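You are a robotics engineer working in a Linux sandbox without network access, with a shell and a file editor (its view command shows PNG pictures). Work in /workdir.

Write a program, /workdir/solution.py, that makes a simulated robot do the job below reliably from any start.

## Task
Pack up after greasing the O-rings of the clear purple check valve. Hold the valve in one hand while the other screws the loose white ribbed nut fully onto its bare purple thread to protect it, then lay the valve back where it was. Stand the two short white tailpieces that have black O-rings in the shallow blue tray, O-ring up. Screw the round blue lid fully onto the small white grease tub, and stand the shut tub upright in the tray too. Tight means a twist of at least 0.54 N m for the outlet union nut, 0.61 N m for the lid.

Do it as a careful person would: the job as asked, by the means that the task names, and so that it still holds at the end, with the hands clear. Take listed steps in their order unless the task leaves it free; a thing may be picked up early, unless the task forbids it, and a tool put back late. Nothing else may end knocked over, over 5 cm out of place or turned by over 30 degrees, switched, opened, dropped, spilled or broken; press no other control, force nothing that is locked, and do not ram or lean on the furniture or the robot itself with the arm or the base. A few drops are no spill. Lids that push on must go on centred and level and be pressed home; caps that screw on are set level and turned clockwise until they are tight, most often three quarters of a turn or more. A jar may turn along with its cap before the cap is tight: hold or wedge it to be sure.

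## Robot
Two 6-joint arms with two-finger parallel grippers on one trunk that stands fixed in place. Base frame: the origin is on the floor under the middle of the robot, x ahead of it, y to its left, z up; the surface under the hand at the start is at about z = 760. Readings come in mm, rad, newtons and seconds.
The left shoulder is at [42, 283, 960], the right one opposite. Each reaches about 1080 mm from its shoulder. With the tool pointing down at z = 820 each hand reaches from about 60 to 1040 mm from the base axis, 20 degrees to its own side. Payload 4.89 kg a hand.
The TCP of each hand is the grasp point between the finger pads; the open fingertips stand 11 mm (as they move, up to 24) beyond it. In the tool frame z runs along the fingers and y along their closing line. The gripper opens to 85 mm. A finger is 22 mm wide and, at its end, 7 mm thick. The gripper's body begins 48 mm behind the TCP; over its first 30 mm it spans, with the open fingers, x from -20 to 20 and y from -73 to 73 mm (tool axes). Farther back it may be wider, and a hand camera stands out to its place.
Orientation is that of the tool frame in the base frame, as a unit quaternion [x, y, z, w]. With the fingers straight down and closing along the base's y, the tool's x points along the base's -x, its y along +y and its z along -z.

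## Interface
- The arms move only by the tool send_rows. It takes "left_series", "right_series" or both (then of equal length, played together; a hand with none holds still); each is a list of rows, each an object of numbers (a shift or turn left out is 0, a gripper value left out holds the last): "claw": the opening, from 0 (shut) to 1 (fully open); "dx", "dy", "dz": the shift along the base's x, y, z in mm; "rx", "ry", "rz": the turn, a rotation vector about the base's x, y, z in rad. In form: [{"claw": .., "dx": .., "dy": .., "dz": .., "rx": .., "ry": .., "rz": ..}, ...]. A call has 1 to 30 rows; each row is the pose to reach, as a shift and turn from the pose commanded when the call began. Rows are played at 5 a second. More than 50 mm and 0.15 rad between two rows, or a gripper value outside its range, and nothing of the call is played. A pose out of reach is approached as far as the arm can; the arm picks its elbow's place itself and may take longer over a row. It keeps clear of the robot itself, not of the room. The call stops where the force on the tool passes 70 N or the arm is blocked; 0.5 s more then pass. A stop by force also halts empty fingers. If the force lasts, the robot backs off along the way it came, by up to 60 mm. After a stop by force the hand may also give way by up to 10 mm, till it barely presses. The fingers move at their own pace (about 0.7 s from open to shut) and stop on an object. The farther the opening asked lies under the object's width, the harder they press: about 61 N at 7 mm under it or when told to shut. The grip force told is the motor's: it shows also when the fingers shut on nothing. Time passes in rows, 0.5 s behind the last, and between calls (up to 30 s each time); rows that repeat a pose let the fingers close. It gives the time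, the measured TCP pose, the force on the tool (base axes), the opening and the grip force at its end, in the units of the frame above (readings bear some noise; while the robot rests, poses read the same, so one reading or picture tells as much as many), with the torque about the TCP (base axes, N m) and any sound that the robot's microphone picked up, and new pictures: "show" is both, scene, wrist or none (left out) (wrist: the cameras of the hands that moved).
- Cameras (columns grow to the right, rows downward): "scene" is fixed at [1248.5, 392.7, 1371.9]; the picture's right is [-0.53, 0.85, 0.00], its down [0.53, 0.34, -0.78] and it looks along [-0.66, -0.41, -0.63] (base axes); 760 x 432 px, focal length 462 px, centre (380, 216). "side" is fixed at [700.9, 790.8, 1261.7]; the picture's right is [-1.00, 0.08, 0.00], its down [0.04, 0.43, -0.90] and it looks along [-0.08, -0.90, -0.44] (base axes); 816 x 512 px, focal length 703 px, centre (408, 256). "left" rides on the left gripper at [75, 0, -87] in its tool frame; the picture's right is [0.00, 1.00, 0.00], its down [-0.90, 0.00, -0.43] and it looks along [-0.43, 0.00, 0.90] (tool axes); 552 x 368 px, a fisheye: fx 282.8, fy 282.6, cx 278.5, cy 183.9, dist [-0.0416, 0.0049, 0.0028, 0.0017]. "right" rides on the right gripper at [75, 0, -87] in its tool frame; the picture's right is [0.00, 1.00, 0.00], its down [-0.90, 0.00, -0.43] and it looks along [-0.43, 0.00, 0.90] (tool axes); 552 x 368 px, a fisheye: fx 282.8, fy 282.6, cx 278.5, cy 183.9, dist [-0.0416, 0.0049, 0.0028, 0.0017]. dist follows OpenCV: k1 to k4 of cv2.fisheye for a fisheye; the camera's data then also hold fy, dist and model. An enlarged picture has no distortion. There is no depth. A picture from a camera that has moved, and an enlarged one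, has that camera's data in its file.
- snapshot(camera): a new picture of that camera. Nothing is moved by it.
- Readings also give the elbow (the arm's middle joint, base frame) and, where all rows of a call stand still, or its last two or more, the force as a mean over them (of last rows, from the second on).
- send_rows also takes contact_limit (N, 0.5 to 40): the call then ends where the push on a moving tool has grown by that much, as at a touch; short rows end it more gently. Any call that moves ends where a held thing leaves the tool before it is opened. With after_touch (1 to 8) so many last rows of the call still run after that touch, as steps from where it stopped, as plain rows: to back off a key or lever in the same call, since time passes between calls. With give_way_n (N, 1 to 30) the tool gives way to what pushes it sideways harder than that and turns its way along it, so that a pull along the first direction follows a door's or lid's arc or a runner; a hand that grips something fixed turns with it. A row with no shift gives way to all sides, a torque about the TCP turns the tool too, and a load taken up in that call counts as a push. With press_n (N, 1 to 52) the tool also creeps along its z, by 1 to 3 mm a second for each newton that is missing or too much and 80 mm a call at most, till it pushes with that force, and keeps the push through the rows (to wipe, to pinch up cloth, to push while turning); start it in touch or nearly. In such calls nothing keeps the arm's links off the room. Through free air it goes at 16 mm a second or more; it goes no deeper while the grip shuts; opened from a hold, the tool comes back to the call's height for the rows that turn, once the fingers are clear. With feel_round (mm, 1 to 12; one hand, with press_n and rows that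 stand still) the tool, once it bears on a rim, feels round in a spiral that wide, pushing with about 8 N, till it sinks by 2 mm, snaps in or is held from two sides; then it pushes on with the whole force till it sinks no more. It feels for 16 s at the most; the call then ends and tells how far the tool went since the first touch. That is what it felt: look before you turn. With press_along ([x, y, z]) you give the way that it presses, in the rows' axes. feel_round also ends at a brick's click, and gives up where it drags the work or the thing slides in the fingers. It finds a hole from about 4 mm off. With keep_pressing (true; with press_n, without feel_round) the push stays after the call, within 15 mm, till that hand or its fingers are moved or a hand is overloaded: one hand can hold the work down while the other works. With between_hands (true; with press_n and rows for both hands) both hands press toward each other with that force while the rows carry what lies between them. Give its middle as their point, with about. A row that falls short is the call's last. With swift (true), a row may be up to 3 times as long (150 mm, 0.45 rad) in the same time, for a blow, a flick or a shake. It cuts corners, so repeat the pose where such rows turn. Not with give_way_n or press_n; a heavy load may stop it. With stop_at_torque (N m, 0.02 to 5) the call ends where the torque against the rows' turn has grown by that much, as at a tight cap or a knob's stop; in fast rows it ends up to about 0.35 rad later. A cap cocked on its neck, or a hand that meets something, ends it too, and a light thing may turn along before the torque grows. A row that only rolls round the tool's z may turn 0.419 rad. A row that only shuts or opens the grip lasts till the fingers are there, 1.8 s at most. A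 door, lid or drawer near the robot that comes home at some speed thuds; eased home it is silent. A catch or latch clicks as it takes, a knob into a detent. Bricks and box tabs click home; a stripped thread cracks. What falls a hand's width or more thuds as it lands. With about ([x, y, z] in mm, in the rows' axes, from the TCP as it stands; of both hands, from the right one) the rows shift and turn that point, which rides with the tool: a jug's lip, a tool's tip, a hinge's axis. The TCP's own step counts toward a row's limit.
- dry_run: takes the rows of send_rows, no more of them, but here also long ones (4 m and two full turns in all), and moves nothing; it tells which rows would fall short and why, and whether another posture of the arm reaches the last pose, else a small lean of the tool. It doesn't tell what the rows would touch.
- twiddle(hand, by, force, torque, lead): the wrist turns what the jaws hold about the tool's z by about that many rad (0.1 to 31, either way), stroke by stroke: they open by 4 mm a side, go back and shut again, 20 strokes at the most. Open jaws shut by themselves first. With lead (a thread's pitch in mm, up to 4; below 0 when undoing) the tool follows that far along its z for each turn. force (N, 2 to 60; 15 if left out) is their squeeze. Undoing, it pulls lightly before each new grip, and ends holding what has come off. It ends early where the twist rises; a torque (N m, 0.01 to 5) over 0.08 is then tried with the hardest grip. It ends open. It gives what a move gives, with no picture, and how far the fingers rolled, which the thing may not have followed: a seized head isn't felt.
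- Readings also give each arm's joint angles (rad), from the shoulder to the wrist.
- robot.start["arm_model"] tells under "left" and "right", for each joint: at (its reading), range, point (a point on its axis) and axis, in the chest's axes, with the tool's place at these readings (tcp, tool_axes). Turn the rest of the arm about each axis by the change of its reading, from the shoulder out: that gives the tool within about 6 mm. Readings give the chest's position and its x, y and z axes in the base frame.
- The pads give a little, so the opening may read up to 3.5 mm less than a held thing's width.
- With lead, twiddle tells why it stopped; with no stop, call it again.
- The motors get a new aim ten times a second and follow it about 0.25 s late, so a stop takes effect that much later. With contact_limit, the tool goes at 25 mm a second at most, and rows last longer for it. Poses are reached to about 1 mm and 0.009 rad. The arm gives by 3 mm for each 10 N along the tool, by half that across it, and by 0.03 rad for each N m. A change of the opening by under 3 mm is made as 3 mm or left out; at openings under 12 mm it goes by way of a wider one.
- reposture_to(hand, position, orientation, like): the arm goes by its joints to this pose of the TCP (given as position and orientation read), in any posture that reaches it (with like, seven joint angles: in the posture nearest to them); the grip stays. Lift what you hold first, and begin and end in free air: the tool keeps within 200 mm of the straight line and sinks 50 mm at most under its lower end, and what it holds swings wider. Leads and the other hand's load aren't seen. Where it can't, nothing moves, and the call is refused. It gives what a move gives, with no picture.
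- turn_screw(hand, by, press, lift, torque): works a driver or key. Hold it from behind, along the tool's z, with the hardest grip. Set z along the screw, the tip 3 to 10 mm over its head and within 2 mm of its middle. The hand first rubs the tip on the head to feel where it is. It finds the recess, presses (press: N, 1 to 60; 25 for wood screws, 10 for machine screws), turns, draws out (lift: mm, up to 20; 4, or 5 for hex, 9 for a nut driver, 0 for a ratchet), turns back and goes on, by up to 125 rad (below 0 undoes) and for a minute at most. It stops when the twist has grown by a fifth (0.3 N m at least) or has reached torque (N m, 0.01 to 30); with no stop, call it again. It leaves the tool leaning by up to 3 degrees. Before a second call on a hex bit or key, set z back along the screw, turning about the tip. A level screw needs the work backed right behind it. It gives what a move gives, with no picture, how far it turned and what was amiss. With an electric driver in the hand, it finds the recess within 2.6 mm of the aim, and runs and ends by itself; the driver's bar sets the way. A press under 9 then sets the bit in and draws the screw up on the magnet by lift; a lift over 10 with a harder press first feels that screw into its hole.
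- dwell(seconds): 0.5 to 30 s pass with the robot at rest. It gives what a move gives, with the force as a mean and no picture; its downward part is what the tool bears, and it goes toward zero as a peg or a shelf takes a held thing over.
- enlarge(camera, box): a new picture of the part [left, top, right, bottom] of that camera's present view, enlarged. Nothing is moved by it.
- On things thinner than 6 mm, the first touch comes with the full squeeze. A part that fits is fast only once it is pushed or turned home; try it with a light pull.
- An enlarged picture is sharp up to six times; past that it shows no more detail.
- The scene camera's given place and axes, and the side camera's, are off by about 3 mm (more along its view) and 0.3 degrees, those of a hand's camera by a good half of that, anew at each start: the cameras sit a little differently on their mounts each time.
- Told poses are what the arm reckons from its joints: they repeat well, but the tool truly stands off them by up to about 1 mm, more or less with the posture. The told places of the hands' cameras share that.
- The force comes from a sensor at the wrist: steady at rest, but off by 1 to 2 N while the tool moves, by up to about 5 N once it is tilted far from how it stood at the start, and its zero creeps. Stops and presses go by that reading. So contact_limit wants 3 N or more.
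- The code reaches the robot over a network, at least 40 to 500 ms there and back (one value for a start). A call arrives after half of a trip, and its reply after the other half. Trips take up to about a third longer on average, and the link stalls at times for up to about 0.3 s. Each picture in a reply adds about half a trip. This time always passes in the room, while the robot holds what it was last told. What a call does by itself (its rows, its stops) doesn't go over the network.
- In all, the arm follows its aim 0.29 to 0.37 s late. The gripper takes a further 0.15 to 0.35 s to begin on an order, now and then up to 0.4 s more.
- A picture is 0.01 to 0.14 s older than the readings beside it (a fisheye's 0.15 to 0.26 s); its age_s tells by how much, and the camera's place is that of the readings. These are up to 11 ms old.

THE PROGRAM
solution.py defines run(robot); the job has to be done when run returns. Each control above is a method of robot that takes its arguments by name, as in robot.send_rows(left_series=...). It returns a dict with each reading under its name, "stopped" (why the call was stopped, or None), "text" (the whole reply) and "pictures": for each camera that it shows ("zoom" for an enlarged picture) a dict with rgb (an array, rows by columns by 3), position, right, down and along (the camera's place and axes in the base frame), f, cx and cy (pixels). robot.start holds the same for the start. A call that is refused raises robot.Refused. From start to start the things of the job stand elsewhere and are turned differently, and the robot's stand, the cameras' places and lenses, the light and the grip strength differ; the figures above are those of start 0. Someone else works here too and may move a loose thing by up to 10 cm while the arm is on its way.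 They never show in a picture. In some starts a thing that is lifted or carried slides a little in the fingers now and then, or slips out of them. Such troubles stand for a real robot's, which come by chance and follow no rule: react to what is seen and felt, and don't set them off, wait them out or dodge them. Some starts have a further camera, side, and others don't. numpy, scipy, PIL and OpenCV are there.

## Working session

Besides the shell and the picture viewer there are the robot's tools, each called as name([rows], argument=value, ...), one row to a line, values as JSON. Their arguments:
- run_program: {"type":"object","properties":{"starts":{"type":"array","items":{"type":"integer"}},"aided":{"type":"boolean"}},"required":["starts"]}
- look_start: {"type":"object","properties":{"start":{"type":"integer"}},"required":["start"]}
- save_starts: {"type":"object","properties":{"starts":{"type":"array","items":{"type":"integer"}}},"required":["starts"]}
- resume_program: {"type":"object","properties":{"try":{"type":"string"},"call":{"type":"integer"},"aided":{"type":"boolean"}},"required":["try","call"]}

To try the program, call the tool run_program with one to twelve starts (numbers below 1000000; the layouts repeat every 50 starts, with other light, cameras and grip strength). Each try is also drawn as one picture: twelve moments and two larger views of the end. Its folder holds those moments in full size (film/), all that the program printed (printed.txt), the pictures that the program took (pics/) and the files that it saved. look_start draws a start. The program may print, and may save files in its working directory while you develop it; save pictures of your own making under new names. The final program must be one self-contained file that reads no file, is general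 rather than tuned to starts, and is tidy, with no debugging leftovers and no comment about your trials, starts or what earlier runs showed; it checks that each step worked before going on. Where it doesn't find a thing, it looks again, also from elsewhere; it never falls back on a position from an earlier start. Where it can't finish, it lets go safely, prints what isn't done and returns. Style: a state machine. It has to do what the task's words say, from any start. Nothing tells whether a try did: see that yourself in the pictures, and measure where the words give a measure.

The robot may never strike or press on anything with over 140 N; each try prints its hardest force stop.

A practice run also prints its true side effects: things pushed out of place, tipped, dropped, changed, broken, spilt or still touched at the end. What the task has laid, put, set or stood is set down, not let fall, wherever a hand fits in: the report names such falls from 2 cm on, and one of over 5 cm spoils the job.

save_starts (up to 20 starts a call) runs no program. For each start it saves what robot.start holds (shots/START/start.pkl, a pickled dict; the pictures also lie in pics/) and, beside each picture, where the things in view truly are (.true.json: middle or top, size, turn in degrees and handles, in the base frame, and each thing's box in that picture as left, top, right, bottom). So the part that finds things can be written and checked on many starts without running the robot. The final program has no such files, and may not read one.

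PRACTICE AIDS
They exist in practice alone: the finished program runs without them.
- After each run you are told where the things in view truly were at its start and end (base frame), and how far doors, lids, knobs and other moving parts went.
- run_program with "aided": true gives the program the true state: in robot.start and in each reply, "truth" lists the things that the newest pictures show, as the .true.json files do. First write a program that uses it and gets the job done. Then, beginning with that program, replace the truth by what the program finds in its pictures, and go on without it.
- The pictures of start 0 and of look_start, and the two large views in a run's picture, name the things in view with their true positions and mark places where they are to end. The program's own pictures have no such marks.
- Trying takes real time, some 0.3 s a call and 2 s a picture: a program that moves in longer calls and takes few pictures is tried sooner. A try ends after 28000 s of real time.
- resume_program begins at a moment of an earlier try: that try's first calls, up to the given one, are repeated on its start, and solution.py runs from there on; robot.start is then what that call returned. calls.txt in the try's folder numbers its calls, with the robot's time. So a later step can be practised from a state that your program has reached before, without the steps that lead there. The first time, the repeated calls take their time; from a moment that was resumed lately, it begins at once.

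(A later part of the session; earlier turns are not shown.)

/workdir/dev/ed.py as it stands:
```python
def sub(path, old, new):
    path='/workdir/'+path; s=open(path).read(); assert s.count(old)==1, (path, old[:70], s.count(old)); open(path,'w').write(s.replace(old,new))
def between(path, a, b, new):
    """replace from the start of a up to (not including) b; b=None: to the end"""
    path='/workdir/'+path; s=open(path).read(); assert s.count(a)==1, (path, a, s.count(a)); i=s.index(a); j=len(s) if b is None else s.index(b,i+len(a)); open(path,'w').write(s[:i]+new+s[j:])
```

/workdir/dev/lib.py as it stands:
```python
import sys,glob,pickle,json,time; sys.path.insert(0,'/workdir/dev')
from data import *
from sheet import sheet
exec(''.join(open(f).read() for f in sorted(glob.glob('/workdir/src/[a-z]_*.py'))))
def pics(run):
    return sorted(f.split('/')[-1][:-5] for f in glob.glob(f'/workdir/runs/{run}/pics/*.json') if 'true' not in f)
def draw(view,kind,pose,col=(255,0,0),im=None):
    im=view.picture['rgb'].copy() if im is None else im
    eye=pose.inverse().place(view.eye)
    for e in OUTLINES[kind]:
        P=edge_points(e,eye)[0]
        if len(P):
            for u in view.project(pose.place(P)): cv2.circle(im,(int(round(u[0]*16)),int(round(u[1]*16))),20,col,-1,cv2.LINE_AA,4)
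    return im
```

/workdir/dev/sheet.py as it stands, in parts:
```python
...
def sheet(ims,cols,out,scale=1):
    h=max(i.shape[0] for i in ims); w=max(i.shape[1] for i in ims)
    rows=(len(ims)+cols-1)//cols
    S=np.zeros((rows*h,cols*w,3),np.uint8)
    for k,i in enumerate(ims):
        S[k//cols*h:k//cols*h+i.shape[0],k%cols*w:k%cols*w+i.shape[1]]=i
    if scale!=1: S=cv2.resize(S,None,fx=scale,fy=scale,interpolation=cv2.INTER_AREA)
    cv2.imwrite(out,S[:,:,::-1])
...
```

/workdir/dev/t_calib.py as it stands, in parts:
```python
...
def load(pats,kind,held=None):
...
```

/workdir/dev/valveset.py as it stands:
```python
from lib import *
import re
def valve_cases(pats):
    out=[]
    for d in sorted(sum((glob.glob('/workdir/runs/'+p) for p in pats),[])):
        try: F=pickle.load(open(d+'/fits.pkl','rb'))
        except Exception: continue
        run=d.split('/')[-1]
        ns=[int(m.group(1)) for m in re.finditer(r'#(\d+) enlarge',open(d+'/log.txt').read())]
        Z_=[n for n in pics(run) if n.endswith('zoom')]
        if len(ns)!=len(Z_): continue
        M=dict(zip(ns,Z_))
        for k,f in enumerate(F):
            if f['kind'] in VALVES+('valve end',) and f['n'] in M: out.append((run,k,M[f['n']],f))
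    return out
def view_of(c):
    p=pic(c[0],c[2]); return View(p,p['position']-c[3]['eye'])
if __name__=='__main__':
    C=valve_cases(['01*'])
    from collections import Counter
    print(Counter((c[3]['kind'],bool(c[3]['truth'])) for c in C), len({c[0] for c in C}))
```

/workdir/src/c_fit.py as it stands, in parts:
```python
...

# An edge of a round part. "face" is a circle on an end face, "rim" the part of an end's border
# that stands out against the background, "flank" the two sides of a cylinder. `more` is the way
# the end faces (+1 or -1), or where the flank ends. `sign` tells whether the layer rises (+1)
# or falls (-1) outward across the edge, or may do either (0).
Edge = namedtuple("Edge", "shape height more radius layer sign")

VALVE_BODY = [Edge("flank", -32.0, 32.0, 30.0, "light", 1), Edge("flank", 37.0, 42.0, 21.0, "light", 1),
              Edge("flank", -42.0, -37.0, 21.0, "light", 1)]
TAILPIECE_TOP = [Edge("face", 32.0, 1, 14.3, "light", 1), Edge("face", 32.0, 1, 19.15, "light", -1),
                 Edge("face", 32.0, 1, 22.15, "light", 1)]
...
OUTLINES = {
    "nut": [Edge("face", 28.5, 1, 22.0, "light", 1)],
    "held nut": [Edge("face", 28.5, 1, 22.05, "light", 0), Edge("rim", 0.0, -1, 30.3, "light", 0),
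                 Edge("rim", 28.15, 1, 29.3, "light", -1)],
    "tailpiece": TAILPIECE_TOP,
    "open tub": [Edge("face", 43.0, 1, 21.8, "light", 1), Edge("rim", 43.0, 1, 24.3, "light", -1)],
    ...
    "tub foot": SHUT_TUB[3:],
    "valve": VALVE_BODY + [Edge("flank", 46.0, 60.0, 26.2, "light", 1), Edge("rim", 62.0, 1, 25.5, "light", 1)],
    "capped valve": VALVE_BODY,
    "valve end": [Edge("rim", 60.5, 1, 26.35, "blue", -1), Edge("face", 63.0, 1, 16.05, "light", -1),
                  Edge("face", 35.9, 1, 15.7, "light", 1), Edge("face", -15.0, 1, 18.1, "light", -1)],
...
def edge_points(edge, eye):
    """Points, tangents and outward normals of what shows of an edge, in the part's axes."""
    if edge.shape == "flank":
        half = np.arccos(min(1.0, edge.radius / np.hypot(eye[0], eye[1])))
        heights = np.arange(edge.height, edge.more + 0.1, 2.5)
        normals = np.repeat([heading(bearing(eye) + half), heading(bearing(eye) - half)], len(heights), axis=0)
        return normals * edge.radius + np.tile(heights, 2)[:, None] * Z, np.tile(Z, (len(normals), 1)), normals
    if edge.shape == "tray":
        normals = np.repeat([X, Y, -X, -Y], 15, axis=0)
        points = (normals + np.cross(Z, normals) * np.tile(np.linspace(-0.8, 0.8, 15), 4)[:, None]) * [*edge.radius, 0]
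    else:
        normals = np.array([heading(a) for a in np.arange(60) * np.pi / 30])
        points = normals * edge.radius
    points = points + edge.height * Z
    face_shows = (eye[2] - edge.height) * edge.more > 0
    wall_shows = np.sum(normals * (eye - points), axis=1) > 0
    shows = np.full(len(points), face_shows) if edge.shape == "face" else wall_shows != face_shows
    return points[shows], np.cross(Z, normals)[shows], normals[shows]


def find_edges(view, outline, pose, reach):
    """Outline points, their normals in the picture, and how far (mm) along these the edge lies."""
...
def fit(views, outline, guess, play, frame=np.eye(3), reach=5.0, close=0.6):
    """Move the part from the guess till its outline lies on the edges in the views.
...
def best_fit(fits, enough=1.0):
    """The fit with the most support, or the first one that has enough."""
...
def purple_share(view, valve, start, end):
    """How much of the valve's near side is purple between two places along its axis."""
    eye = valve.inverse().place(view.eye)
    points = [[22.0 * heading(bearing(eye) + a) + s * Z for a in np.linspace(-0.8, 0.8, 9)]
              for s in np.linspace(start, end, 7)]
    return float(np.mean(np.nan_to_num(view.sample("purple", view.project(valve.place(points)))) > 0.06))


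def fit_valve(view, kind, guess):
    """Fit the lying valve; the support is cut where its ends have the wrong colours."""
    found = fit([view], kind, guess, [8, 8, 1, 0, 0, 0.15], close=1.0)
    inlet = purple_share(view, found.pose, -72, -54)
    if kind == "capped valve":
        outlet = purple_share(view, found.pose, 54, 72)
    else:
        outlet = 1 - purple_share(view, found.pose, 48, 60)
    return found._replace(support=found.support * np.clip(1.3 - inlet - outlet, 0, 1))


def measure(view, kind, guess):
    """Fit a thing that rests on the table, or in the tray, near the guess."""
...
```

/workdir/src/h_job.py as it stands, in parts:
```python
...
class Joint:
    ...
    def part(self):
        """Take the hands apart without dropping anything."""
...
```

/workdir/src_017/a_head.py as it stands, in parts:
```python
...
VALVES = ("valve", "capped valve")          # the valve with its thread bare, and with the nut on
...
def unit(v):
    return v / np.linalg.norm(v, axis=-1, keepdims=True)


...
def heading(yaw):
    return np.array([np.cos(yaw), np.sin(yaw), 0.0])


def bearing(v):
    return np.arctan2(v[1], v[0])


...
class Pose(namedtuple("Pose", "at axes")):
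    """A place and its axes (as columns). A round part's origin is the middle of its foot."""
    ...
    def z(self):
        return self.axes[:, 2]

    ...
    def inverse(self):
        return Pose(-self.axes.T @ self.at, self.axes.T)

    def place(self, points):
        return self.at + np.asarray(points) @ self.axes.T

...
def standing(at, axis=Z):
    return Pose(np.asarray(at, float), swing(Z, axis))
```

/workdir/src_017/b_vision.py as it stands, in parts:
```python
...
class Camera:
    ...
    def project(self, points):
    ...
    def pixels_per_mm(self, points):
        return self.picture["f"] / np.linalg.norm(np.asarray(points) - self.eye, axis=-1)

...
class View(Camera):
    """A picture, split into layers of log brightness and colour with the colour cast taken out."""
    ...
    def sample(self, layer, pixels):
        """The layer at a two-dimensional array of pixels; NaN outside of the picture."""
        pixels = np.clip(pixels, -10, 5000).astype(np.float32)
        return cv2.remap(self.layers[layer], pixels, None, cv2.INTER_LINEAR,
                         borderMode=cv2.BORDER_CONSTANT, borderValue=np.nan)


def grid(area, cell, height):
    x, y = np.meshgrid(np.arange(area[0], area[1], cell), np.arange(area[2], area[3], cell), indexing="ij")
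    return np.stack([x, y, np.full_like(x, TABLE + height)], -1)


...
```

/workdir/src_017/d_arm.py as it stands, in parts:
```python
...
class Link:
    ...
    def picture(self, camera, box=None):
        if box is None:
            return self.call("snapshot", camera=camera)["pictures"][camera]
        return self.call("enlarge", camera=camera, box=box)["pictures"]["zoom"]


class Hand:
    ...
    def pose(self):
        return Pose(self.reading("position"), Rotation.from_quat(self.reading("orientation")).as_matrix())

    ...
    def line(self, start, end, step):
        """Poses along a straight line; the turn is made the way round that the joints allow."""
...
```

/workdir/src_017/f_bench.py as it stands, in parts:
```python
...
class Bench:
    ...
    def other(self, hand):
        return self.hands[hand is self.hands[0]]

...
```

View /workdir/view/a.png

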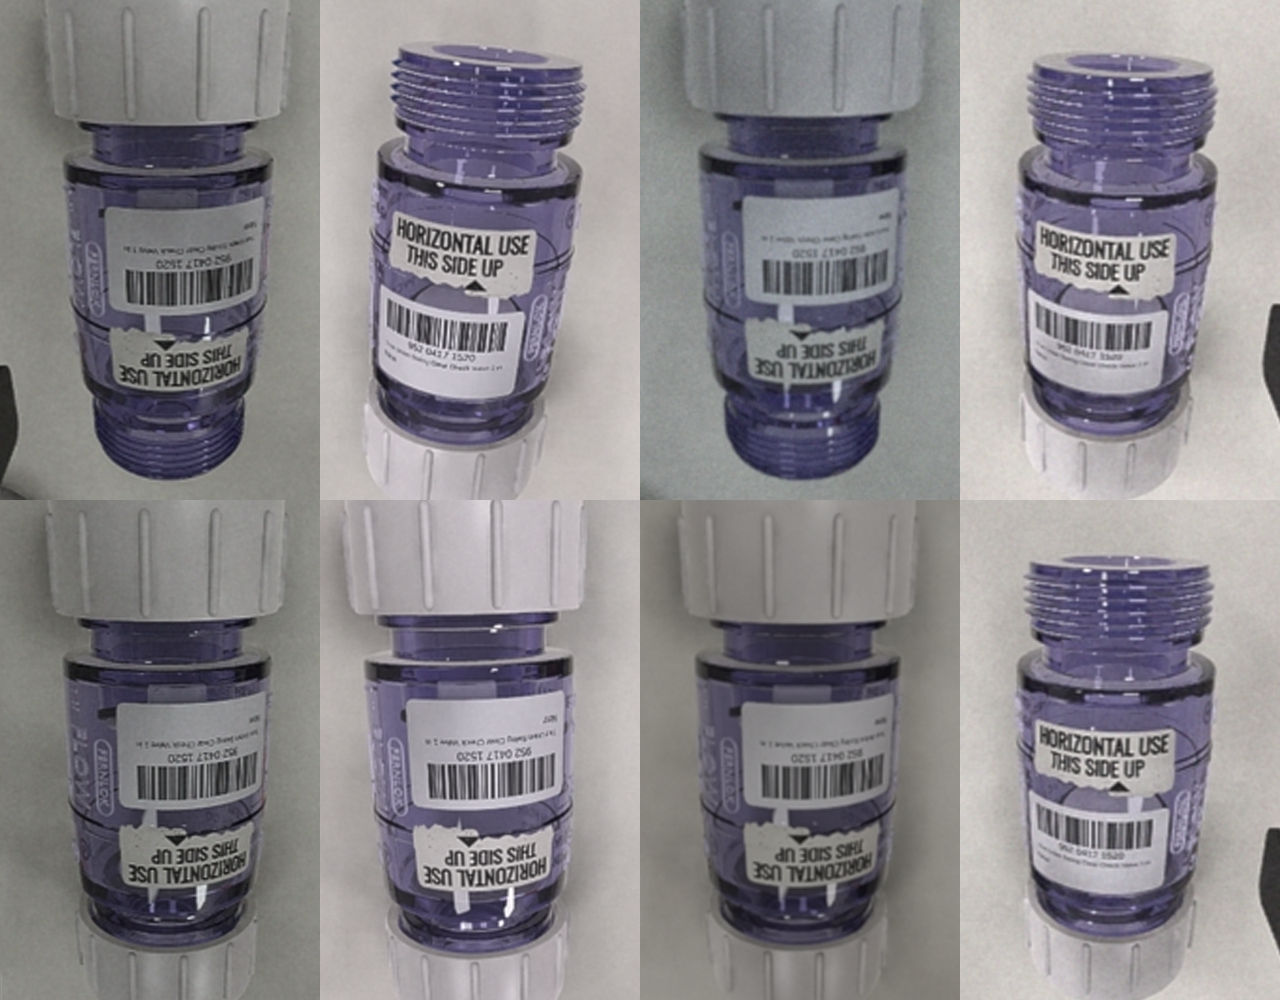

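```bash
cd /workdir/dev; cat > t_valve2.py <<'EOF'
from valveset import *
import multiprocessing as mp
from scipy.optimize import minimize
# from, to, radius, shade
BODY=[(-76,-47,29.6,0),(-47,-43,25.5,1),(-43,-35,21,1),(-35,35,29.7,1),(35,43,21,1)]
SECTIONS={'valve':BODY+[(43,63,26,1)],'capped valve':BODY+[(43,47,25.5,1),(47,76,29.6,0)]}
CIRCLE=np.array([heading(a) for a in np.arange(24)*np.pi/12])
def silhouette(view,kind,pose):
    image=np.zeros((view.height,view.width),np.uint8)
    eye=pose.inverse().place(view.eye)[2]
    for a,b,r,purple in sorted(SECTIONS[kind],key=lambda s:-max(s[0]-eye,eye-s[1])):
        px=view.project(pose.place(np.vstack([r*CIRCLE+a*Z,r*CIRCLE+b*Z])))
        cv2.fillConvexPoly(image,cv2.convexHull(np.int32(16*np.clip(px,-2000,2000))),255*purple,cv2.LINE_AA,4)
    return image
def purple_mask(view):
    m=(cv2.GaussianBlur(view.layers['purple'],(0,0),1.0)>0.06).astype(np.uint8)
    return m
def run_one(c):
    v=view_of(c); f=c[3]; G=Pose(*f['guess']); t=f['truth'].get('clear check valve')
    mask=purple_mask(v)
    n,lab,st,cen=cv2.connectedComponentsWithStats(cv2.morphologyEx(mask,cv2.MORPH_OPEN,np.ones((3,3),np.uint8)))
    return mask.sum(), st[1:,4].max()
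if __name__=='__main__':
    C=[c for c in valve_cases(['01*']) if c[3]['kind'] in VALVES]
    rng=np.random.default_rng(1); ims=[]
    for i in rng.choice(len(C),24,replace=False):
        c=C[i]; v=view_of(c); P=Pose(*c[3]['pose'])
        u=v.project(P.at); s=v.pixels_per_mm(P.at)
        M=np.array([[1,0,-(u[0]-45*s)],[0,1,-(u[1]-85*s)]])*(1.75/s)
        im=v.picture['rgb'].copy(); m=purple_mask(v)>0; im[m]=(255,0,255)
        ims.append(cv2.warpAffine(im,M,(158,280)))
    sheet(ims,8,'/workdir/view/a.png'); print(v.width,v.height,s)
EOF
python t_valve2.py
```

```text
552 552 1.666844801534716
```

View /workdir/view/a.png

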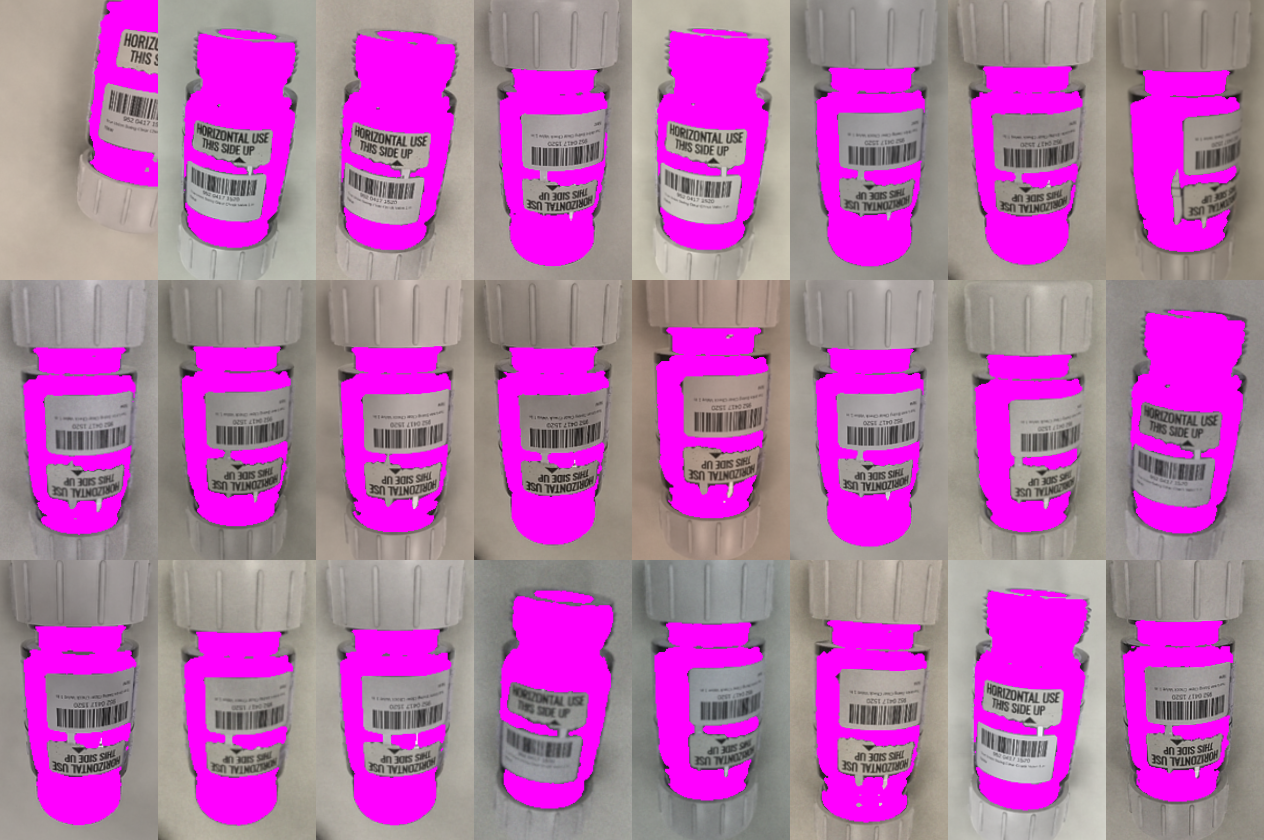

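```bash
cd /workdir; python - <<'EOF'
import sys; sys.path.insert(0,'dev')
from ed import *
sub('src/c_fit.py','''    points = points + edge.height * Z
    face_shows''','''    points = points + edge.height * Z
    if edge.shape == "arc":
        near = normals[:, :2] @ unit(eye[:2]) > 0.6
        return points[near], np.cross(Z, normals)[near], np.tile(edge.more * Z, (near.sum(), 1))
    face_shows''')
EOF
cd dev; cat > t_valve3.py <<'EOF'
from valveset import *
import multiprocessing as mp
# mean profiles along the axis on the near side, with the pose fitted near the truth
C=[c for c in valve_cases(['017*','018*','019*']) if c[3]['kind'] in VALVES and 'clear check valve' in c[3]['truth'] and '3029' not in c[0]]
S=np.arange(-85,85,0.5); out={}
for c in C:
    v=view_of(c); t=c[3]['truth']['clear check valve']; T=standing(np.array(t['centre']),heading(np.radians(t['yaw']-90)))
    if np.linalg.norm(T.at-c[3]['pose'][0])>12: continue
    g=fit([v],c[3]['kind'],T,[1.5,1.5,4,0,0,0.02],close=1.0).pose
    eye=g.inverse().place(v.eye)
    for R in (29.7,26.5):
        P=[[R*heading(bearing(eye)+a)+s*Z for s in S] for a in np.linspace(-0.8,0.8,9)]
        for layer in ('light','purple'):
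            prof=np.nanmean(v.sample(layer,v.project(g.place(P))),axis=0)
            out.setdefault((c[3]['kind'],eye[2]>0,R,layer),[]).append(prof)
import matplotlib; matplotlib.use('Agg'); import matplotlib.pyplot as plt
fig,ax=plt.subplots(4,2,figsize=(14,10))
for i,key in enumerate(sorted({k[:2] for k in out})):
    for j,(R,layer) in enumerate(((29.7,'light'),(26.5,'purple'))):
        A=np.array(out[key+(R,layer)]); ax[i,j].plot(S,A[:25].T,lw=0.4); ax[i,j].plot(S,np.nanmedian(A,0),'k'); ax[i,j].set_title(f'{key} {R} {layer} {len(A)}',fontsize=9); ax[i,j].set_xticks(range(-80,81,10)); ax[i,j].grid()
plt.tight_layout(); plt.savefig('/workdir/view/a.png',dpi=90)
EOF
python t_valve3.py 2>&1 | tail -3
```

```text
    import matplotlib; matplotlib.use('Agg'); import matplotlib.pyplot as plt
    ^^^^^^^^^^^^^^^^^
ModuleNotFoundError: No module named 'matplotlib'
```

```bash
cd /workdir/dev; python - <<'EOF'
s=open('t_valve3.py').read(); i=s.index('import matplotlib;')
s=s[:i]+'''
ims=[]
for i,key in enumerate(sorted({k[:2] for k in out})):
    for j,(R,layer) in enumerate(((29.7,'light'),(26.5,'purple'))):
        A=np.array(out[key+(R,layer)]); im=np.full((220,680,3),255,np.uint8)
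        lo,hi=(-1.8,0.3) if layer=='light' else (-0.1,0.35)
        for s_ in range(-80,81,10):
            x=int((s_+85)*4); cv2.line(im,(x,0),(x,220),(225,225,225)); cv2.putText(im,str(s_),(x-10,215),0,0.35,(0,0,0))
        for a,col,w in [(a,(120,160,230),1) for a in A[::max(1,len(A)//15)]]+[(np.nanmedian(A,0),(0,0,0),2)]:
            cv2.polylines(im,[np.int32(np.c_[(S+85)*4,200-200*(np.nan_to_num(a)-lo)/(hi-lo)])],False,col,w)
        cv2.putText(im,f'{key} {R} {layer} {len(A)}',(5,14),0,0.45,(200,0,0)); ims.append(im)
sheet(ims,2,'/workdir/view/a.png')
'''
open('t_valve3.py','w').write(s)
EOF
python t_valve3.py 2>&1 | tail -3
```

```text
(no output)
```

View /workdir/view/a.png

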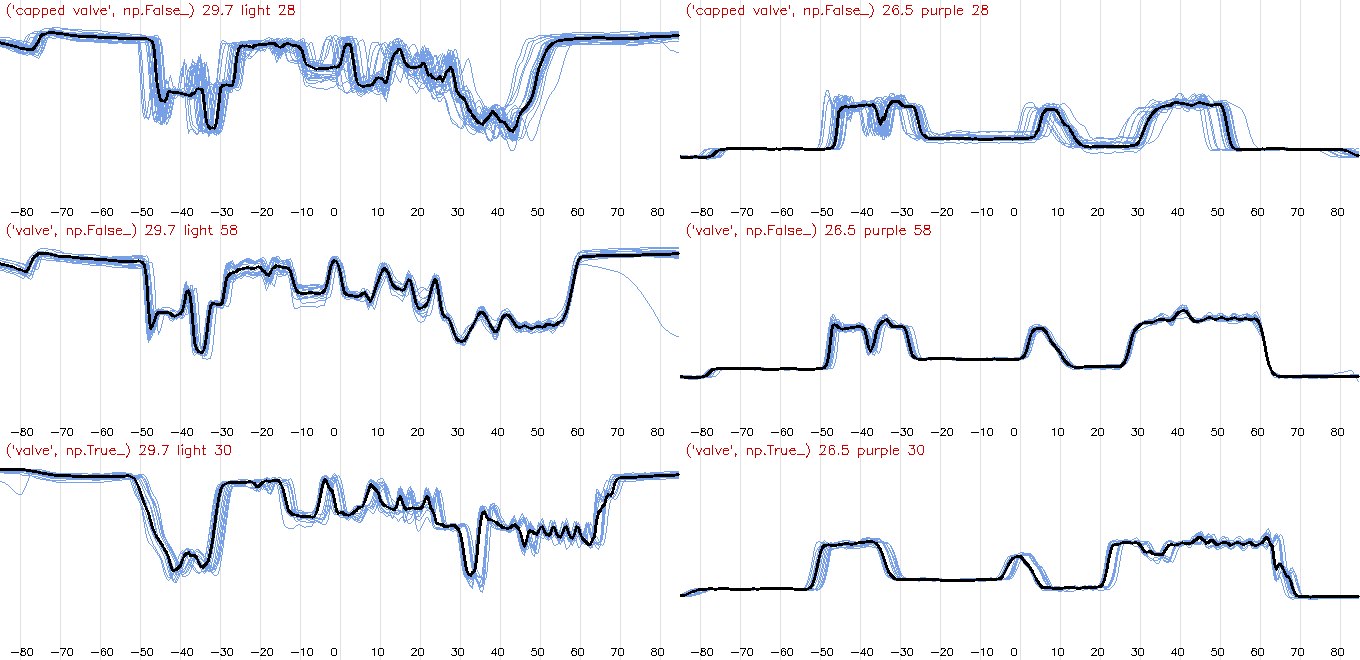

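```bash
cd /workdir/dev; cat > t_valve4.py <<'EOF'
from valveset import *
import multiprocessing as mp
C=[c for c in valve_cases(['015*','017*','018*','019*']) if c[3]['kind'] in VALVES and 'clear check valve' in c[3]['truth']]
def truth(c):
    t=c[3]['truth']['clear check valve']; return standing(np.array(t['centre']),heading(np.radians(t['yaw']-90)))
C=[c for c in C if np.linalg.norm(truth(c).at-c[3]['guess'][0])<30 and c[3]['truth']['clear check valve']['tilt']==90]
B=[Edge("flank", -32.0, 32.0, 30.0, "light", 1), Edge("flank", 37.0, 42.0, 21.0, "light", 1),Edge("flank", -42.0, -37.0, 21.0, "light", 1)]
T=[Edge("flank", 46.0, 60.0, 26.2, "light", 1), Edge("rim", 62.0, 1, 25.5, "light", 1)]
N=[Edge("arc",-48.3,-1,29.6,"purple",-1)]; S=[Edge("arc",s*35.5,s,29.7,"light",1) for s in (-1,1)]
NF=[Edge("flank",-72,-51,30.0,"light",0)]
V={'old':(B+T,1),'z':(B+T,5),'zN':(B+T+N,5),'zNS':(B+T+N+S,5),'zNF':(B+T+N+NF,5),'zNSF':(B+T+N+S+NF,5)}
C=[c for c in C if c[3]['kind']=='valve']
C=[c for c in C if '3029' in c[0]][:3]+C[::3]
def one(c):
    v=view_of(c); t=truth(c); res={}
    for name,(o,zp) in V.items():
        OUTLINES['v']=o; r=[]
        for way,backs in ((t.z,(-3,3)),(-t.z,(-6,0,6,12,18,24))):
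            r.append(best_fit(fit([v],'v',standing(t.at+b*t.z+sd*np.cross(Z,way),way),[8,8,zp,0,0,0.15],close=1.0) for b in backs for sd in (-2,2)))
        res[name]=(r[0].support,r[1].support,*((r[0].pose.at-t.at)@np.array([t.z,np.cross(Z,t.z),Z]).T))
    return res
with mp.Pool(2) as p: R=p.map(one,C)
print(len(C))
for name in V:
    A=np.array([r[name] for r in R]); m=A[:,0]-A[:,1]
    print(name,'right',np.percentile(A[:,0],[0,10,50]).round(2),'rev',np.percentile(A[:,1],[50,90,100]).round(2),'margin',np.percentile(m,[0,10,50]).round(2),'3029',m[:3].round(2),'err',A[:,2:].mean(0).round(1),A[:,2:].std(0).round(1))
EOF
time OMP_NUM_THREADS=1 python t_valve4.py 2>&1 | tail -8
```

```text
44
old right [0.46 0.52 0.77] rev [0.66 0.7  0.75] margin [-0.1  -0.06  0.1 ] 3029 [-0.06 -0.06 -0.1 ] err [-0.1 -0.1 -1.9] [2.2 1.8 1.3]
z right [0.72 0.76 0.8 ] rev [0.72 0.75 0.78] margin [-0.    0.02  0.08] 3029 [0.1  0.14 0.09] err [ 0.2 -0.3 -4.8] [2.4 1.5 3.4]
zN right [0.76 0.78 0.81] rev [0.66 0.7  0.72] margin [0.06 0.1  0.16] 3029 [0.17 0.16 0.17] err [ 0.5 -0.3 -4.7] [2.1 1.5 3.2]
zNS right [0.67 0.68 0.74] rev [0.62 0.71 0.75] margin [-0.03  0.03  0.09] 3029 [0.08 0.15 0.13] err [-0.8 -0.4 -5.2] [2.  1.5 3.6]
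zNF right [0.69 0.74 0.76] rev [0.57 0.61 0.63] margin [0.12 0.14 0.19] 3029 [0.2  0.2  0.21] err [ 0.5 -0.3 -4.6] [2.1 1.5 3.2]
zNSF right [0.62 0.66 0.7 ] rev [0.56 0.63 0.67] margin [0.   0.07 0.14] 3029 [0.13 0.17 0.13] err [-0.7 -0.3 -4.9] [1.8 1.5 3.8]
real	1m3.920s
user	1m58.521s
sys	0m0.499s
```

```bash
cd /workdir/dev; python - <<'EOF'
s=open('t_valve4.py').read()
i=s.index('B=[Edge'); j=s.index("C=[c for c in C if c[3]['kind']=='valve']")
s=s[:i]+'''def B(lo,R,Rn): return [Edge("flank", -32.0, -lo, R, "light", 1),Edge("flank", lo+0.5, 32.0, R, "light", 1), Edge("flank", 37.0, 42.0, Rn, "light", 1),Edge("flank", -42.0, -37.0, Rn, "light", 1)]
def T(R): return [Edge("flank", 46.0, 60.0, R, "light", 1), Edge("rim", 62.0, 1, R-0.7, "light", 1)]
N=[Edge("arc",-48.3,-1,29.6,"purple",-1)]
def NF(R): return [Edge("flank",-72,-51,R,"light",0)]
V={'a':(B(0,29.2,20.5)+T(25.5)+N+NF(29.3),4),'b':(B(19.5,29.2,20.5)+T(25.5)+N+NF(29.3),4),'c':(B(19.5,29.2,20.5)+T(25.5)+N,4),'d':(B(19.5,29.2,21)+T(26.2)+N+NF(30),4),'e':(B(19.5,29.6,20.5)+T(25.5)+N+NF(29.3),4),'f':(B(19.5,28.8,20.5)+T(25.5)+N+NF(29.3),4)}
'''+s[j:]
open('t_valve4.py','w').write(s)
EOF
time OMP_NUM_THREADS=1 python t_valve4.py 2>&1 | tail -8
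```

```text
44
a right [0.6  0.63 0.67] rev [0.58 0.61 0.63] margin [-0.01  0.04  0.1 ] 3029 [0.11 0.07 0.09] err [-0.2 -0.3 -3.2] [2.5 1.4 3.4]
b right [0.59 0.62 0.68] rev [0.53 0.56 0.59] margin [0.04 0.08 0.15] 3029 [0.15 0.1  0.14] err [ 0.5 -0.1 -4. ] [2.  1.4 3.3]
c right [0.63 0.66 0.72] rev [0.63 0.68 0.7 ] margin [-0.03 -0.01  0.07] 3029 [ 0.17 -0.02  0.06] err [ 0.7 -0.3 -4. ] [2.  1.5 3.2]
d right [0.6  0.65 0.7 ] rev [0.56 0.59 0.62] margin [0.05 0.08 0.14] 3029 [0.18 0.08 0.09] err [ 0.4 -0.1 -4.6] [2.2 1.4 3.1]
e right [0.62 0.65 0.69] rev [0.5  0.55 0.56] margin [0.09 0.13 0.18] 3029 [0.2  0.12 0.15] err [ 0.6 -0.2 -3.9] [1.9 1.4 3.3]
f right [0.59 0.63 0.68] rev [0.55 0.58 0.59] margin [0.03 0.08 0.13] 3029 [0.12 0.08 0.12] err [ 0.8  0.  -3.9] [2.  1.3 3.2]
real	1m7.808s
user	2m9.871s
sys	0m0.487s
```

```bash
cd /workdir/dev; python t_zerr.py '015*' '017*' '018*' '019*' | awk '$2=="l"{print $1,$3}' > /tmp/zerr.txt; cat > t_valve5.py <<'EOF'
from valveset import *
ZE={l.split()[0]:float(l.split()[1]) for l in open('/tmp/zerr.txt')}
C=[c for c in valve_cases(['017*','018*','019*']) if c[3]['kind'] in VALVES and 'clear check valve' in c[3]['truth'] and c[0][4:] in ZE and not ('3029' in c[0] and c[3]['kind']!='valve')]
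def truth(c):
    t=c[3]['truth']['clear check valve']; return standing(np.array(t['centre'])*[1,1,0]+790.5*Z,heading(np.radians(t['yaw']-90)))
C=[c for c in C if np.linalg.norm(truth(c).at-c[3]['guess'][0])<30]
E=[Edge("flank", a, a+10, 30.0, "light", 1) for a in (-32,-20,-8,8,22)]+[Edge("flank", 37.0, 42.0, 21.0, "light", 1),Edge("flank", -42.0, -37.0, 21.0, "light", 1),Edge("arc",-48.3,-1,29.6,"purple",-1),Edge("flank",-72,-51,30.0,"light",0)]
EX={'valve':[Edge("flank", 46.0, 60.0, 26.2, "light", 1), Edge("rim", 62.0, 1, 25.5, "light", 1)],'capped valve':[Edge("arc",48.3,1,29.6,"purple",-1),Edge("flank",51,72,30.0,"light",0)]}
out={}
for c in C:
    p=pic(c[0],c[2]); v=View(p,ZE[c[0][4:]]*Z); t=truth(c); k=c[3]['kind']
    OUTLINES['v']=E+EX[k]
    g=fit([v],'v',t,[3,3,0.2,0,0,0.05],close=1.0).pose
    side=g.inverse().place(v.eye)[2]>0
    out.setdefault((k,side,'ax'),[]).append([(g.at-t.at)@t.z])
    for i,e in enumerate(OUTLINES['v']):
        OUTLINES['e']=[e]; out.setdefault((k,side,i),[]).append(find_edges(v,'e',g,2.5)[2])
for key in sorted(out,key=str):
    o=np.concatenate(out[key]); e=(E+EX[key[0]])[key[2]] if key[2]!='ax' else 'ax'
    print(key[0][:3],int(key[1]),tuple(e)[:4],'n',len(o)//len(out[key]),'nan',np.isnan(o).mean().round(2),np.nanpercentile(o,[25,50,75]).round(2))
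EOF
python t_valve5.py 2>&1 | tail -40
```

```text
cap 0 ('a', 'x') n 1 nan 0.0 [-1.35 -0.62  0.62]
cap 0 ('flank', -32, -22, 30.0) n 10 nan 0.07 [-1.19 -0.74 -0.38]
cap 0 ('flank', -20, -10, 30.0) n 10 nan 0.08 [-0.85 -0.46 -0.28]
cap 0 ('flank', 51, 72, 30.0) n 18 nan 0.17 [-0.52 -0.02  0.37]
cap 0 ('flank', -8, 2, 30.0) n 10 nan 0.05 [-1.06 -0.55 -0.16]
cap 0 ('flank', 8, 18, 30.0) n 10 nan 0.05 [-1.13 -0.37  0.44]
cap 0 ('flank', 22, 32, 30.0) n 10 nan 0.06 [-1.44 -0.8  -0.27]
cap 0 ('flank', 37.0, 42.0, 21.0) n 6 nan 0.33 [-0.78 -0.06  0.75]
cap 0 ('flank', -42.0, -37.0, 21.0) n 6 nan 0.14 [-0.3  -0.09  0.19]
cap 0 ('arc', -48.3, -1, 29.6) n 17 nan 0.59 [-0.1  -0.01  0.14]
cap 0 ('flank', -72, -51, 30.0) n 18 nan 0.02 [0.15 1.15 1.75]
cap 0 ('arc', 48.3, 1, 29.6) n 17 nan 0.51 [-0.71 -0.03  0.11]
val 0 ('a', 'x') n 1 nan 0.0 [0.33 1.1  2.14]
val 0 ('flank', -32, -22, 30.0) n 10 nan 0.02 [-1.34 -0.68 -0.35]
val 0 ('flank', -20, -10, 30.0) n 10 nan 0.0 [-0.75 -0.52 -0.27]
val 0 ('rim', 62.0, 1, 25.5) n 26 nan 0.0 [-0.58 -0.23  0.05]
val 0 ('flank', -8, 2, 30.0) n 10 nan 0.0 [-0.63 -0.4  -0.17]
val 0 ('flank', 8, 18, 30.0) n 10 nan 0.0 [-0.67  0.04  0.53]
val 0 ('flank', 22, 32, 30.0) n 10 nan 0.0 [-1.01 -0.77 -0.49]
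val 0 ('flank', 37.0, 42.0, 21.0) n 6 nan 0.42 [-1.41  0.21  0.78]
val 0 ('flank', -42.0, -37.0, 21.0) n 6 nan 0.0 [-0.46 -0.18  0.07]
val 0 ('arc', -48.3, -1, 29.6) n 18 nan 0.25 [-1.81 -1.43 -0.27]
val 0 ('flank', -72, -51, 30.0) n 18 nan 0.02 [0.22 0.82 1.68]
val 0 ('flank', 46.0, 60.0, 26.2) n 12 nan 0.0 [0.08 0.25 0.4 ]
val 1 ('a', 'x') n 1 nan 0.0 [-1.46 -0.52  0.34]
val 1 ('flank', -32, -22, 30.0) n 10 nan 0.0 [-0.86 -0.49 -0.19]
val 1 ('flank', -20, -10, 30.0) n 10 nan 0.0 [-0.88 -0.48 -0.2 ]
val 1 ('rim', 62.0, 1, 25.5) n 32 nan 0.01 [-1.15 -0.2   0.17]
val 1 ('flank', -8, 2, 30.0) n 10 nan 0.0 [-0.91 -0.43 -0.18]
val 1 ('flank', 8, 18, 30.0) n 10 nan 0.0 [-0.82 -0.27  0.2 ]
val 1 ('flank', 22, 32, 30.0) n 10 nan 0.01 [-1.48 -1.07 -0.78]
val 1 ('flank', 37.0, 42.0, 21.0) n 6 nan 0.11 [-0.51 -0.11  0.53]
val 1 ('flank', -42.0, -37.0, 21.0) n 6 nan 0.54 [0.51 1.29 1.86]
val 1 ('arc', -48.3, -1, 29.6) n 17 nan 0.32 [-2.05 -1.78 -1.59]
val 1 ('flank', -72, -51, 30.0) n 18 nan 0.12 [-0.76  0.07  0.82]
val 1 ('flank', 46.0, 60.0, 26.2) n 12 nan 0.01 [-1.39 -0.56 -0.04]
```

```bash
cd /workdir/dev; sed -i 's/Edge("arc",-48.3,-1,29.6,"purple",-1)/Edge("arc",-47.5,-1,29.6,"light",1)/; s/Edge("arc",48.3,1,29.6,"purple",-1)/Edge("arc",47.5,1,29.6,"light",1)/; s/a+10, 30.0, "light"/a+10, 29.4, "light"/' t_valve5.py; python t_valve5.py 2>&1 | grep -E "arc|rim|'a'|46.0|-72|51"
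```

```text
cap 0 ('a', 'x') n 1 nan 0.0 [-0.4  0.9  2. ]
cap 0 ('flank', 51, 72, 30.0) n 18 nan 0.16 [-0.39  0.08  0.59]
cap 0 ('arc', -47.5, -1, 29.6) n 17 nan 0.03 [-0.2  -0.07  0.01]
cap 0 ('flank', -72, -51, 30.0) n 18 nan 0.02 [0.16 1.24 1.78]
cap 0 ('arc', 47.5, 1, 29.6) n 17 nan 0.01 [-2.09 -0.45 -0.18]
val 0 ('a', 'x') n 1 nan 0.0 [0.1  1.33 1.91]
val 0 ('rim', 62.0, 1, 25.5) n 26 nan 0.0 [-0.53 -0.33 -0.13]
val 0 ('flank', -42.0, -37.0, 21.0) n 6 nan 0.0 [-0.51 -0.27 -0.11]
val 0 ('arc', -47.5, -1, 29.6) n 18 nan 0.0 [-0.18 -0.13 -0.06]
val 0 ('flank', -72, -51, 30.0) n 18 nan 0.01 [0.29 0.81 1.68]
val 0 ('flank', 46.0, 60.0, 26.2) n 12 nan 0.0 [0.11 0.25 0.39]
val 1 ('a', 'x') n 1 nan 0.0 [-0.73  0.2   0.48]
val 1 ('rim', 62.0, 1, 25.5) n 32 nan 0.0 [-1.21 -0.2   0.31]
val 1 ('arc', -47.5, -1, 29.6) n 17 nan 0.0 [-1.74 -0.91  0.18]
val 1 ('flank', -72, -51, 30.0) n 18 nan 0.12 [-0.87  0.07  1.16]
val 1 ('flank', 46.0, 60.0, 26.2) n 12 nan 0.0 [-1.31 -0.55 -0.04]
```

```bash
cd /workdir; python - <<'EOF'
import sys; sys.path.insert(0,'dev')
from ed import *
between('src/c_fit.py','# An edge of a round part.','Edge = namedtuple','''# An edge of a round part. "face" is a circle on an end face, "rim" the part of an end's border
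# that stands out against the background, "flank" the two sides of a cylinder, "arc" the near side
# of a circle round it. `more` is the way the end or arc faces (+1 or -1), or where the flank ends.
# `sign` tells whether the layer rises (+1) or falls (-1) outward across the edge, or may do either (0).
''')
between('src/c_fit.py','VALVE_BODY = ','TAILPIECE_TOP = ','''VALVE_BODY = [Edge("flank", -32.0, 32.0, 29.4, "light", 1), Edge("flank", 37.0, 42.0, 21.0, "light", 1),
              Edge("flank", -42.0, -37.0, 21.0, "light", 1), Edge("arc", -47.3, -1, 29.6, "light", 1),
              Edge("flank", -72.0, -51.0, 30.3, "light", 0)]
''')
between('src/c_fit.py','    "valve": VALVE_BODY','    "valve end"','''    "valve": VALVE_BODY + [Edge("flank", 46.0, 60.0, 26.1, "light", 1), Edge("rim", 62.0, 1, 25.3, "light", 1)],
    "capped valve": VALVE_BODY + [Edge("arc", 47.3, 1, 29.6, "light", 1), Edge("flank", 51.0, 72.0, 30.3, "light", 0)],
''')
sub('src/c_fit.py','[[22.0 * heading(bearing(eye) + a) + s * Z','[[27.0 * heading(bearing(eye) + a) + s * Z')
sub('src/c_fit.py','np.linspace(start, end, 7)]','np.arange(start, end + 1, 2)]')
sub('src/c_fit.py','[8, 8, 1, 0, 0, 0.15], close=1.0)','[8, 8, 4, 0, 0, 0.15], close=1.0)')
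EOF
cd dev; cat > t_valve6.py <<'EOF'
from valveset import *
import multiprocessing as mp
C=[c for c in valve_cases(['015*','017*','018*','019*']) if c[3]['kind'] in VALVES and 'clear check valve' in c[3]['truth']]
def truth(c):
    t=c[3]['truth']['clear check valve']; return standing(np.array(t['centre']),heading(np.radians(t['yaw']-90)))
C=[c for c in C if np.linalg.norm(truth(c).at-c[3]['guess'][0])<30 and c[3]['truth']['clear check valve']['tilt']==90]
C=[c for c in C if '3029' in c[0]]+[c for c in C if '3029' not in c[0]][::int(sys.argv[1])]
def one(c):
    v=view_of(c); t=truth(c); real='valve' if '3029' in c[0] else c[3]['kind']; out=[]
    for kind in VALVES:
        for way in (t.z,-t.z)[:2 if kind=='valve' else 1]:
            for b in range(-24,25,6):
                g=fit([v],kind,standing(t.at+b*t.z+(b%4-1)*2*np.cross(Z,way),way),[8,8,4,0,0,0.15],close=1.0)
                P=g.pose; d=(P.at-t.at)@np.array([t.z,np.cross(Z,t.z),Z]).T
                out.append((real,kind,way@t.z>0,g.support,*d,purple_share(v,P,-60,-54),purple_share(v,P,54,60),purple_share(v,P,32,58),purple_share(v,P,46,58)))
    return c[0],c[1],out
if __name__=='__main__':
    with mp.Pool(2) as p: R=p.map(one,C)
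    pickle.dump(R,open('/tmp/v6.pkl','wb')); print(len(R))
EOF
time OMP_NUM_THREADS=1 python t_valve6.py 1 2>&1 | tail -8; cat > t_valve7.py <<'EOF'
import pickle,numpy as np
R=pickle.load(open('/tmp/v6.pkl','rb'))
pc=lambda a,q=(0,5,50,95,100):np.percentile(a,q).round(2)
for real in ('valve','capped valve'):
    good=[];rev=[];shift=[];other=[]
    for run,k,out in R:
        if out[0][0]!=real: continue
        same=[o for o in out if o[1]==real]
        g=[o for o in same if o[2] and np.hypot(o[4],o[5])<7]
        if not g: print('no good',run,k); continue
        good.append(max(g,key=lambda o:o[3])[3:])
        if real=='valve': rev.append(max([o for o in same if not o[2]],key=lambda o:o[3])[3:])
        shift.append(max([o for o in same if o[2] and o not in g] or [(0,)*11],key=lambda o:o[3])[3:])
        other.append(max([o for o in out if o[1]!=real],key=lambda o:o[3])[3:])
    print(real,len(good))
    for name,A in (('good',good),('rev',rev),('shift',shift),('otherkind',other)):
        if not A: continue
        A=np.array(A); print('  ',name,'sup',pc(A[:,0]),'margin',pc(np.array(good)[:,0]-A[:,0],(0,5,50)),'\n        in',pc(A[:,4],(0,50,100)),'out54',pc(A[:,5],(0,50,100)),'out32',pc(A[:,6]),'out46',pc(A[:,7],(0,50,100)),'err',A[:,1:4].mean(0).round(1),A[:,1:4].std(0).round(1))
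EOF
python t_valve7.py
```

```text
170
valve 129
   good sup [0.64 0.68 0.81 0.88 0.91] margin [0. 0. 0.] 
        in [0. 0. 0.] out54 [0.89 0.94 1.  ] out32 [0.86 0.94 0.99 1.   1.  ] out46 [0.98 1.   1.  ] err [ 0.4 -0.2 -2. ] [1.7 1.5 3. ]
   rev sup [0.39 0.43 0.52 0.67 0.68] margin [-0.01  0.05  0.31] 
        in [0.   0.97 1.  ] out54 [0. 0. 1.] out32 [0.   0.09 0.47 0.67 0.71] out46 [0.   0.13 1.  ] err [ 1.5  0.1 -3.7] [9.6 1.5 3.6]
   shift sup [0.48 0.5  0.55 0.61 0.74] margin [0.01 0.11 0.27] 
        in [0. 0. 1.] out54 [0.   0.89 1.  ] out32 [0.44 0.53 0.64 0.92 0.99] out46 [0.08 0.9  1.  ] err [-1.7 -0.2 -1.1] [13.   1.5  3.1]
   otherkind sup [0.46 0.6  0.68 0.73 0.75] margin [-0.01  0.04  0.13] 
        in [0.  0.  0.5] out54 [0.   0.78 1.  ] out32 [0.67 0.9  0.98 1.   1.  ] out46 [0.35 1.   1.  ] err [ 1.1 -0.2 -1.2] [2.2 1.5 3.1]
capped valve 41
   good sup [0.62 0.63 0.71 0.79 0.81] margin [0. 0. 0.] 
        in [0. 0. 0.] out54 [0. 0. 0.] out32 [0.51 0.54 0.56 0.63 0.68] out46 [0.13 0.14 0.41] err [ 0.9 -0.5 -1.6] [1.6 1.6 2.9]
   shift sup [0.46 0.5  0.56 0.62 0.65] margin [0.01 0.09 0.14] 
        in [0.   0.5  0.67] out54 [0. 0. 1.] out32 [0.07 0.13 0.21 0.72 0.78] out46 [0.   0.   0.98] err [ 5.6 -0.3  0.1] [10.1  1.6  3.5]
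   otherkind sup [0.51 0.56 0.62 0.69 0.71] margin [-0.05  0.    0.1 ] 
        in [0.   0.   0.61] out54 [0.   0.   0.86] out32 [0.14 0.43 0.56 0.69 0.79] out46 [0.   0.14 1.  ] err [ 0.9 -0.5 -0.8] [4.3 1.5 4. ]
real	1m11.658s
user	2m17.550s
sys	0m1.056s
```

```bash
cd /workdir; python - <<'EOF'
import sys; sys.path.insert(0,'dev')
from ed import *
between('src/c_fit.py','def fit_valve(','def measure(view','''def fit_valve(view, kind, guess):
    """Fit the lying valve; the support is cut where its ends have the wrong colours."""
    found = fit([view], kind, guess, [8, 8, 4, 0, 0, 0.15], close=1.0)
    wrong = purple_share(view, found.pose, -60, -54)
    if kind == "capped valve":
        wrong += purple_share(view, found.pose, 54, 60)
    else:
        wrong += 1 - purple_share(view, found.pose, 32, 58)
    return found._replace(support=found.support * np.clip(1.5 - 3.5 * wrong, 0, 1))


''')
EOF
cd dev; cat > t_valve8.py <<'EOF'
from t_valve6 import *
def one(c):
    v=view_of(c); t=truth(c); real='valve' if '3029' in c[0] else c[3]['kind']; G=Pose(*c[3]['guess']); out=[]
    if G.z@t.z<0: G=standing(G.at,-G.z)
    t0=time.process_time()
    for kind in (real,VALVES[real=='valve']):
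        g=measure(v,kind,G); out.append((g.support,g.pose.z@t.z,*((g.pose.at-t.at)@np.array([t.z,np.cross(Z,t.z)]).T)))
    rv=best_fit(fit_valve(v,'valve',standing(t.at+b*t.z,-t.z)) for b in range(-6,30,4)).support
    return real,c[0],c[1],out,rv,time.process_time()-t0
with mp.Pool(2) as p: R=p.map(one,C)
pc=lambda a,q=(0,5,50,95,100):np.percentile(a,q).round(2)
for real in VALVES:
    r=[x for x in R if x[0]==real]; A=np.array([x[3] for x in r])
    print(real,len(r),'sup',pc(A[:,0,0]),'dir',A[:,0,1].min().round(3),'along',pc(A[:,0,2]),'across',pc(A[:,0,3]),'\n  as other kind',pc(A[:,1,0]),'reversed',pc([x[4] for x in r]),'cpu',np.mean([x[5] for x in r]).round(1))
    for x in r:
        if x[3][1][0]>0.4 or np.hypot(*x[3][0][2:])>6: print('    ',x[1],x[2],np.round(x[3],2).tolist())
EOF
time OMP_NUM_THREADS=1 python t_valve8.py 1 2>&1 | tail -20
```

```text
     019_start3032 6 [[0.9, 1.0, 3.4, -2.03], [0.5, 1.0, 9.98, -2.06]]
     019_start3033 6 [[0.67, 1.0, 3.64, -1.53], [0.42, 1.0, 30.9, 0.12]]
     019_start3033 7 [[0.84, 1.0, -2.85, -0.5], [0.46, 1.0, 35.34, 0.87]]
capped valve 41 sup [0.6  0.64 0.71 0.79 0.81] dir 1.0 along [-3.07 -2.13  1.23  3.2   4.44] across [-3.23 -2.94 -0.48  2.47  5.14] 
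  as other kind [0.12 0.15 0.35 0.61 0.64] reversed [0.   0.   0.05 0.17 0.34] cpu 3.1
     015_start2005 15 [[0.7, 1.0, 4.44, -0.92], [0.43, 1.0, -3.28, -1.16]]
     015_start935 14 [[0.66, 1.0, 2.59, -0.5], [0.61, 1.0, 5.27, 3.49]]
     015_start935 15 [[0.6, 1.0, 2.63, -0.57], [0.6, 1.0, 4.54, -3.87]]
     015_start935 16 [[0.78, 1.0, 2.42, -0.34], [0.64, 1.0, 4.6, -3.4]]
     015_start935 17 [[0.64, 1.0, 2.61, -0.71], [0.57, 1.0, 4.19, -3.82]]
     015_start935 18 [[0.81, 1.0, 2.5, -0.43], [0.6, 1.0, 4.45, -3.45]]
     015_start935 19 [[0.67, 1.0, 1.83, -0.48], [0.62, 1.0, 3.48, -3.34]]
     015_start972 12 [[0.74, 1.0, -1.67, -1.57], [0.47, 1.0, -0.58, 0.73]]
     017_start1707 13 [[0.71, 1.0, 0.05, -1.4], [0.43, 1.0, 1.65, 3.02]]
     018_start3011 17 [[0.65, 1.0, -0.7, -1.88], [0.42, 1.0, 0.5, -4.32]]
     018_start3013 13 [[0.75, 1.0, 1.1, -1.21], [0.44, 1.0, 2.17, 1.73]]
     018_start3017 13 [[0.76, 1.0, 1.23, -2.83], [0.41, 1.0, 1.32, -1.71]]
     018_start3020 17 [[0.73, 1.0, 1.74, -0.18], [0.48, 1.0, 3.53, 2.52]]
     018_start3021 13 [[0.73, 1.0, -0.46, 0.47], [0.43, 1.0, 0.23, -1.54]]
     019_start3033 19 [[0.74, 1.0, -3.07, -0.73], [0.49, 1.0, -1.35, -3.7]]
real	4m42.581s
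user	9m9.746s
sys	0m1.392s
```

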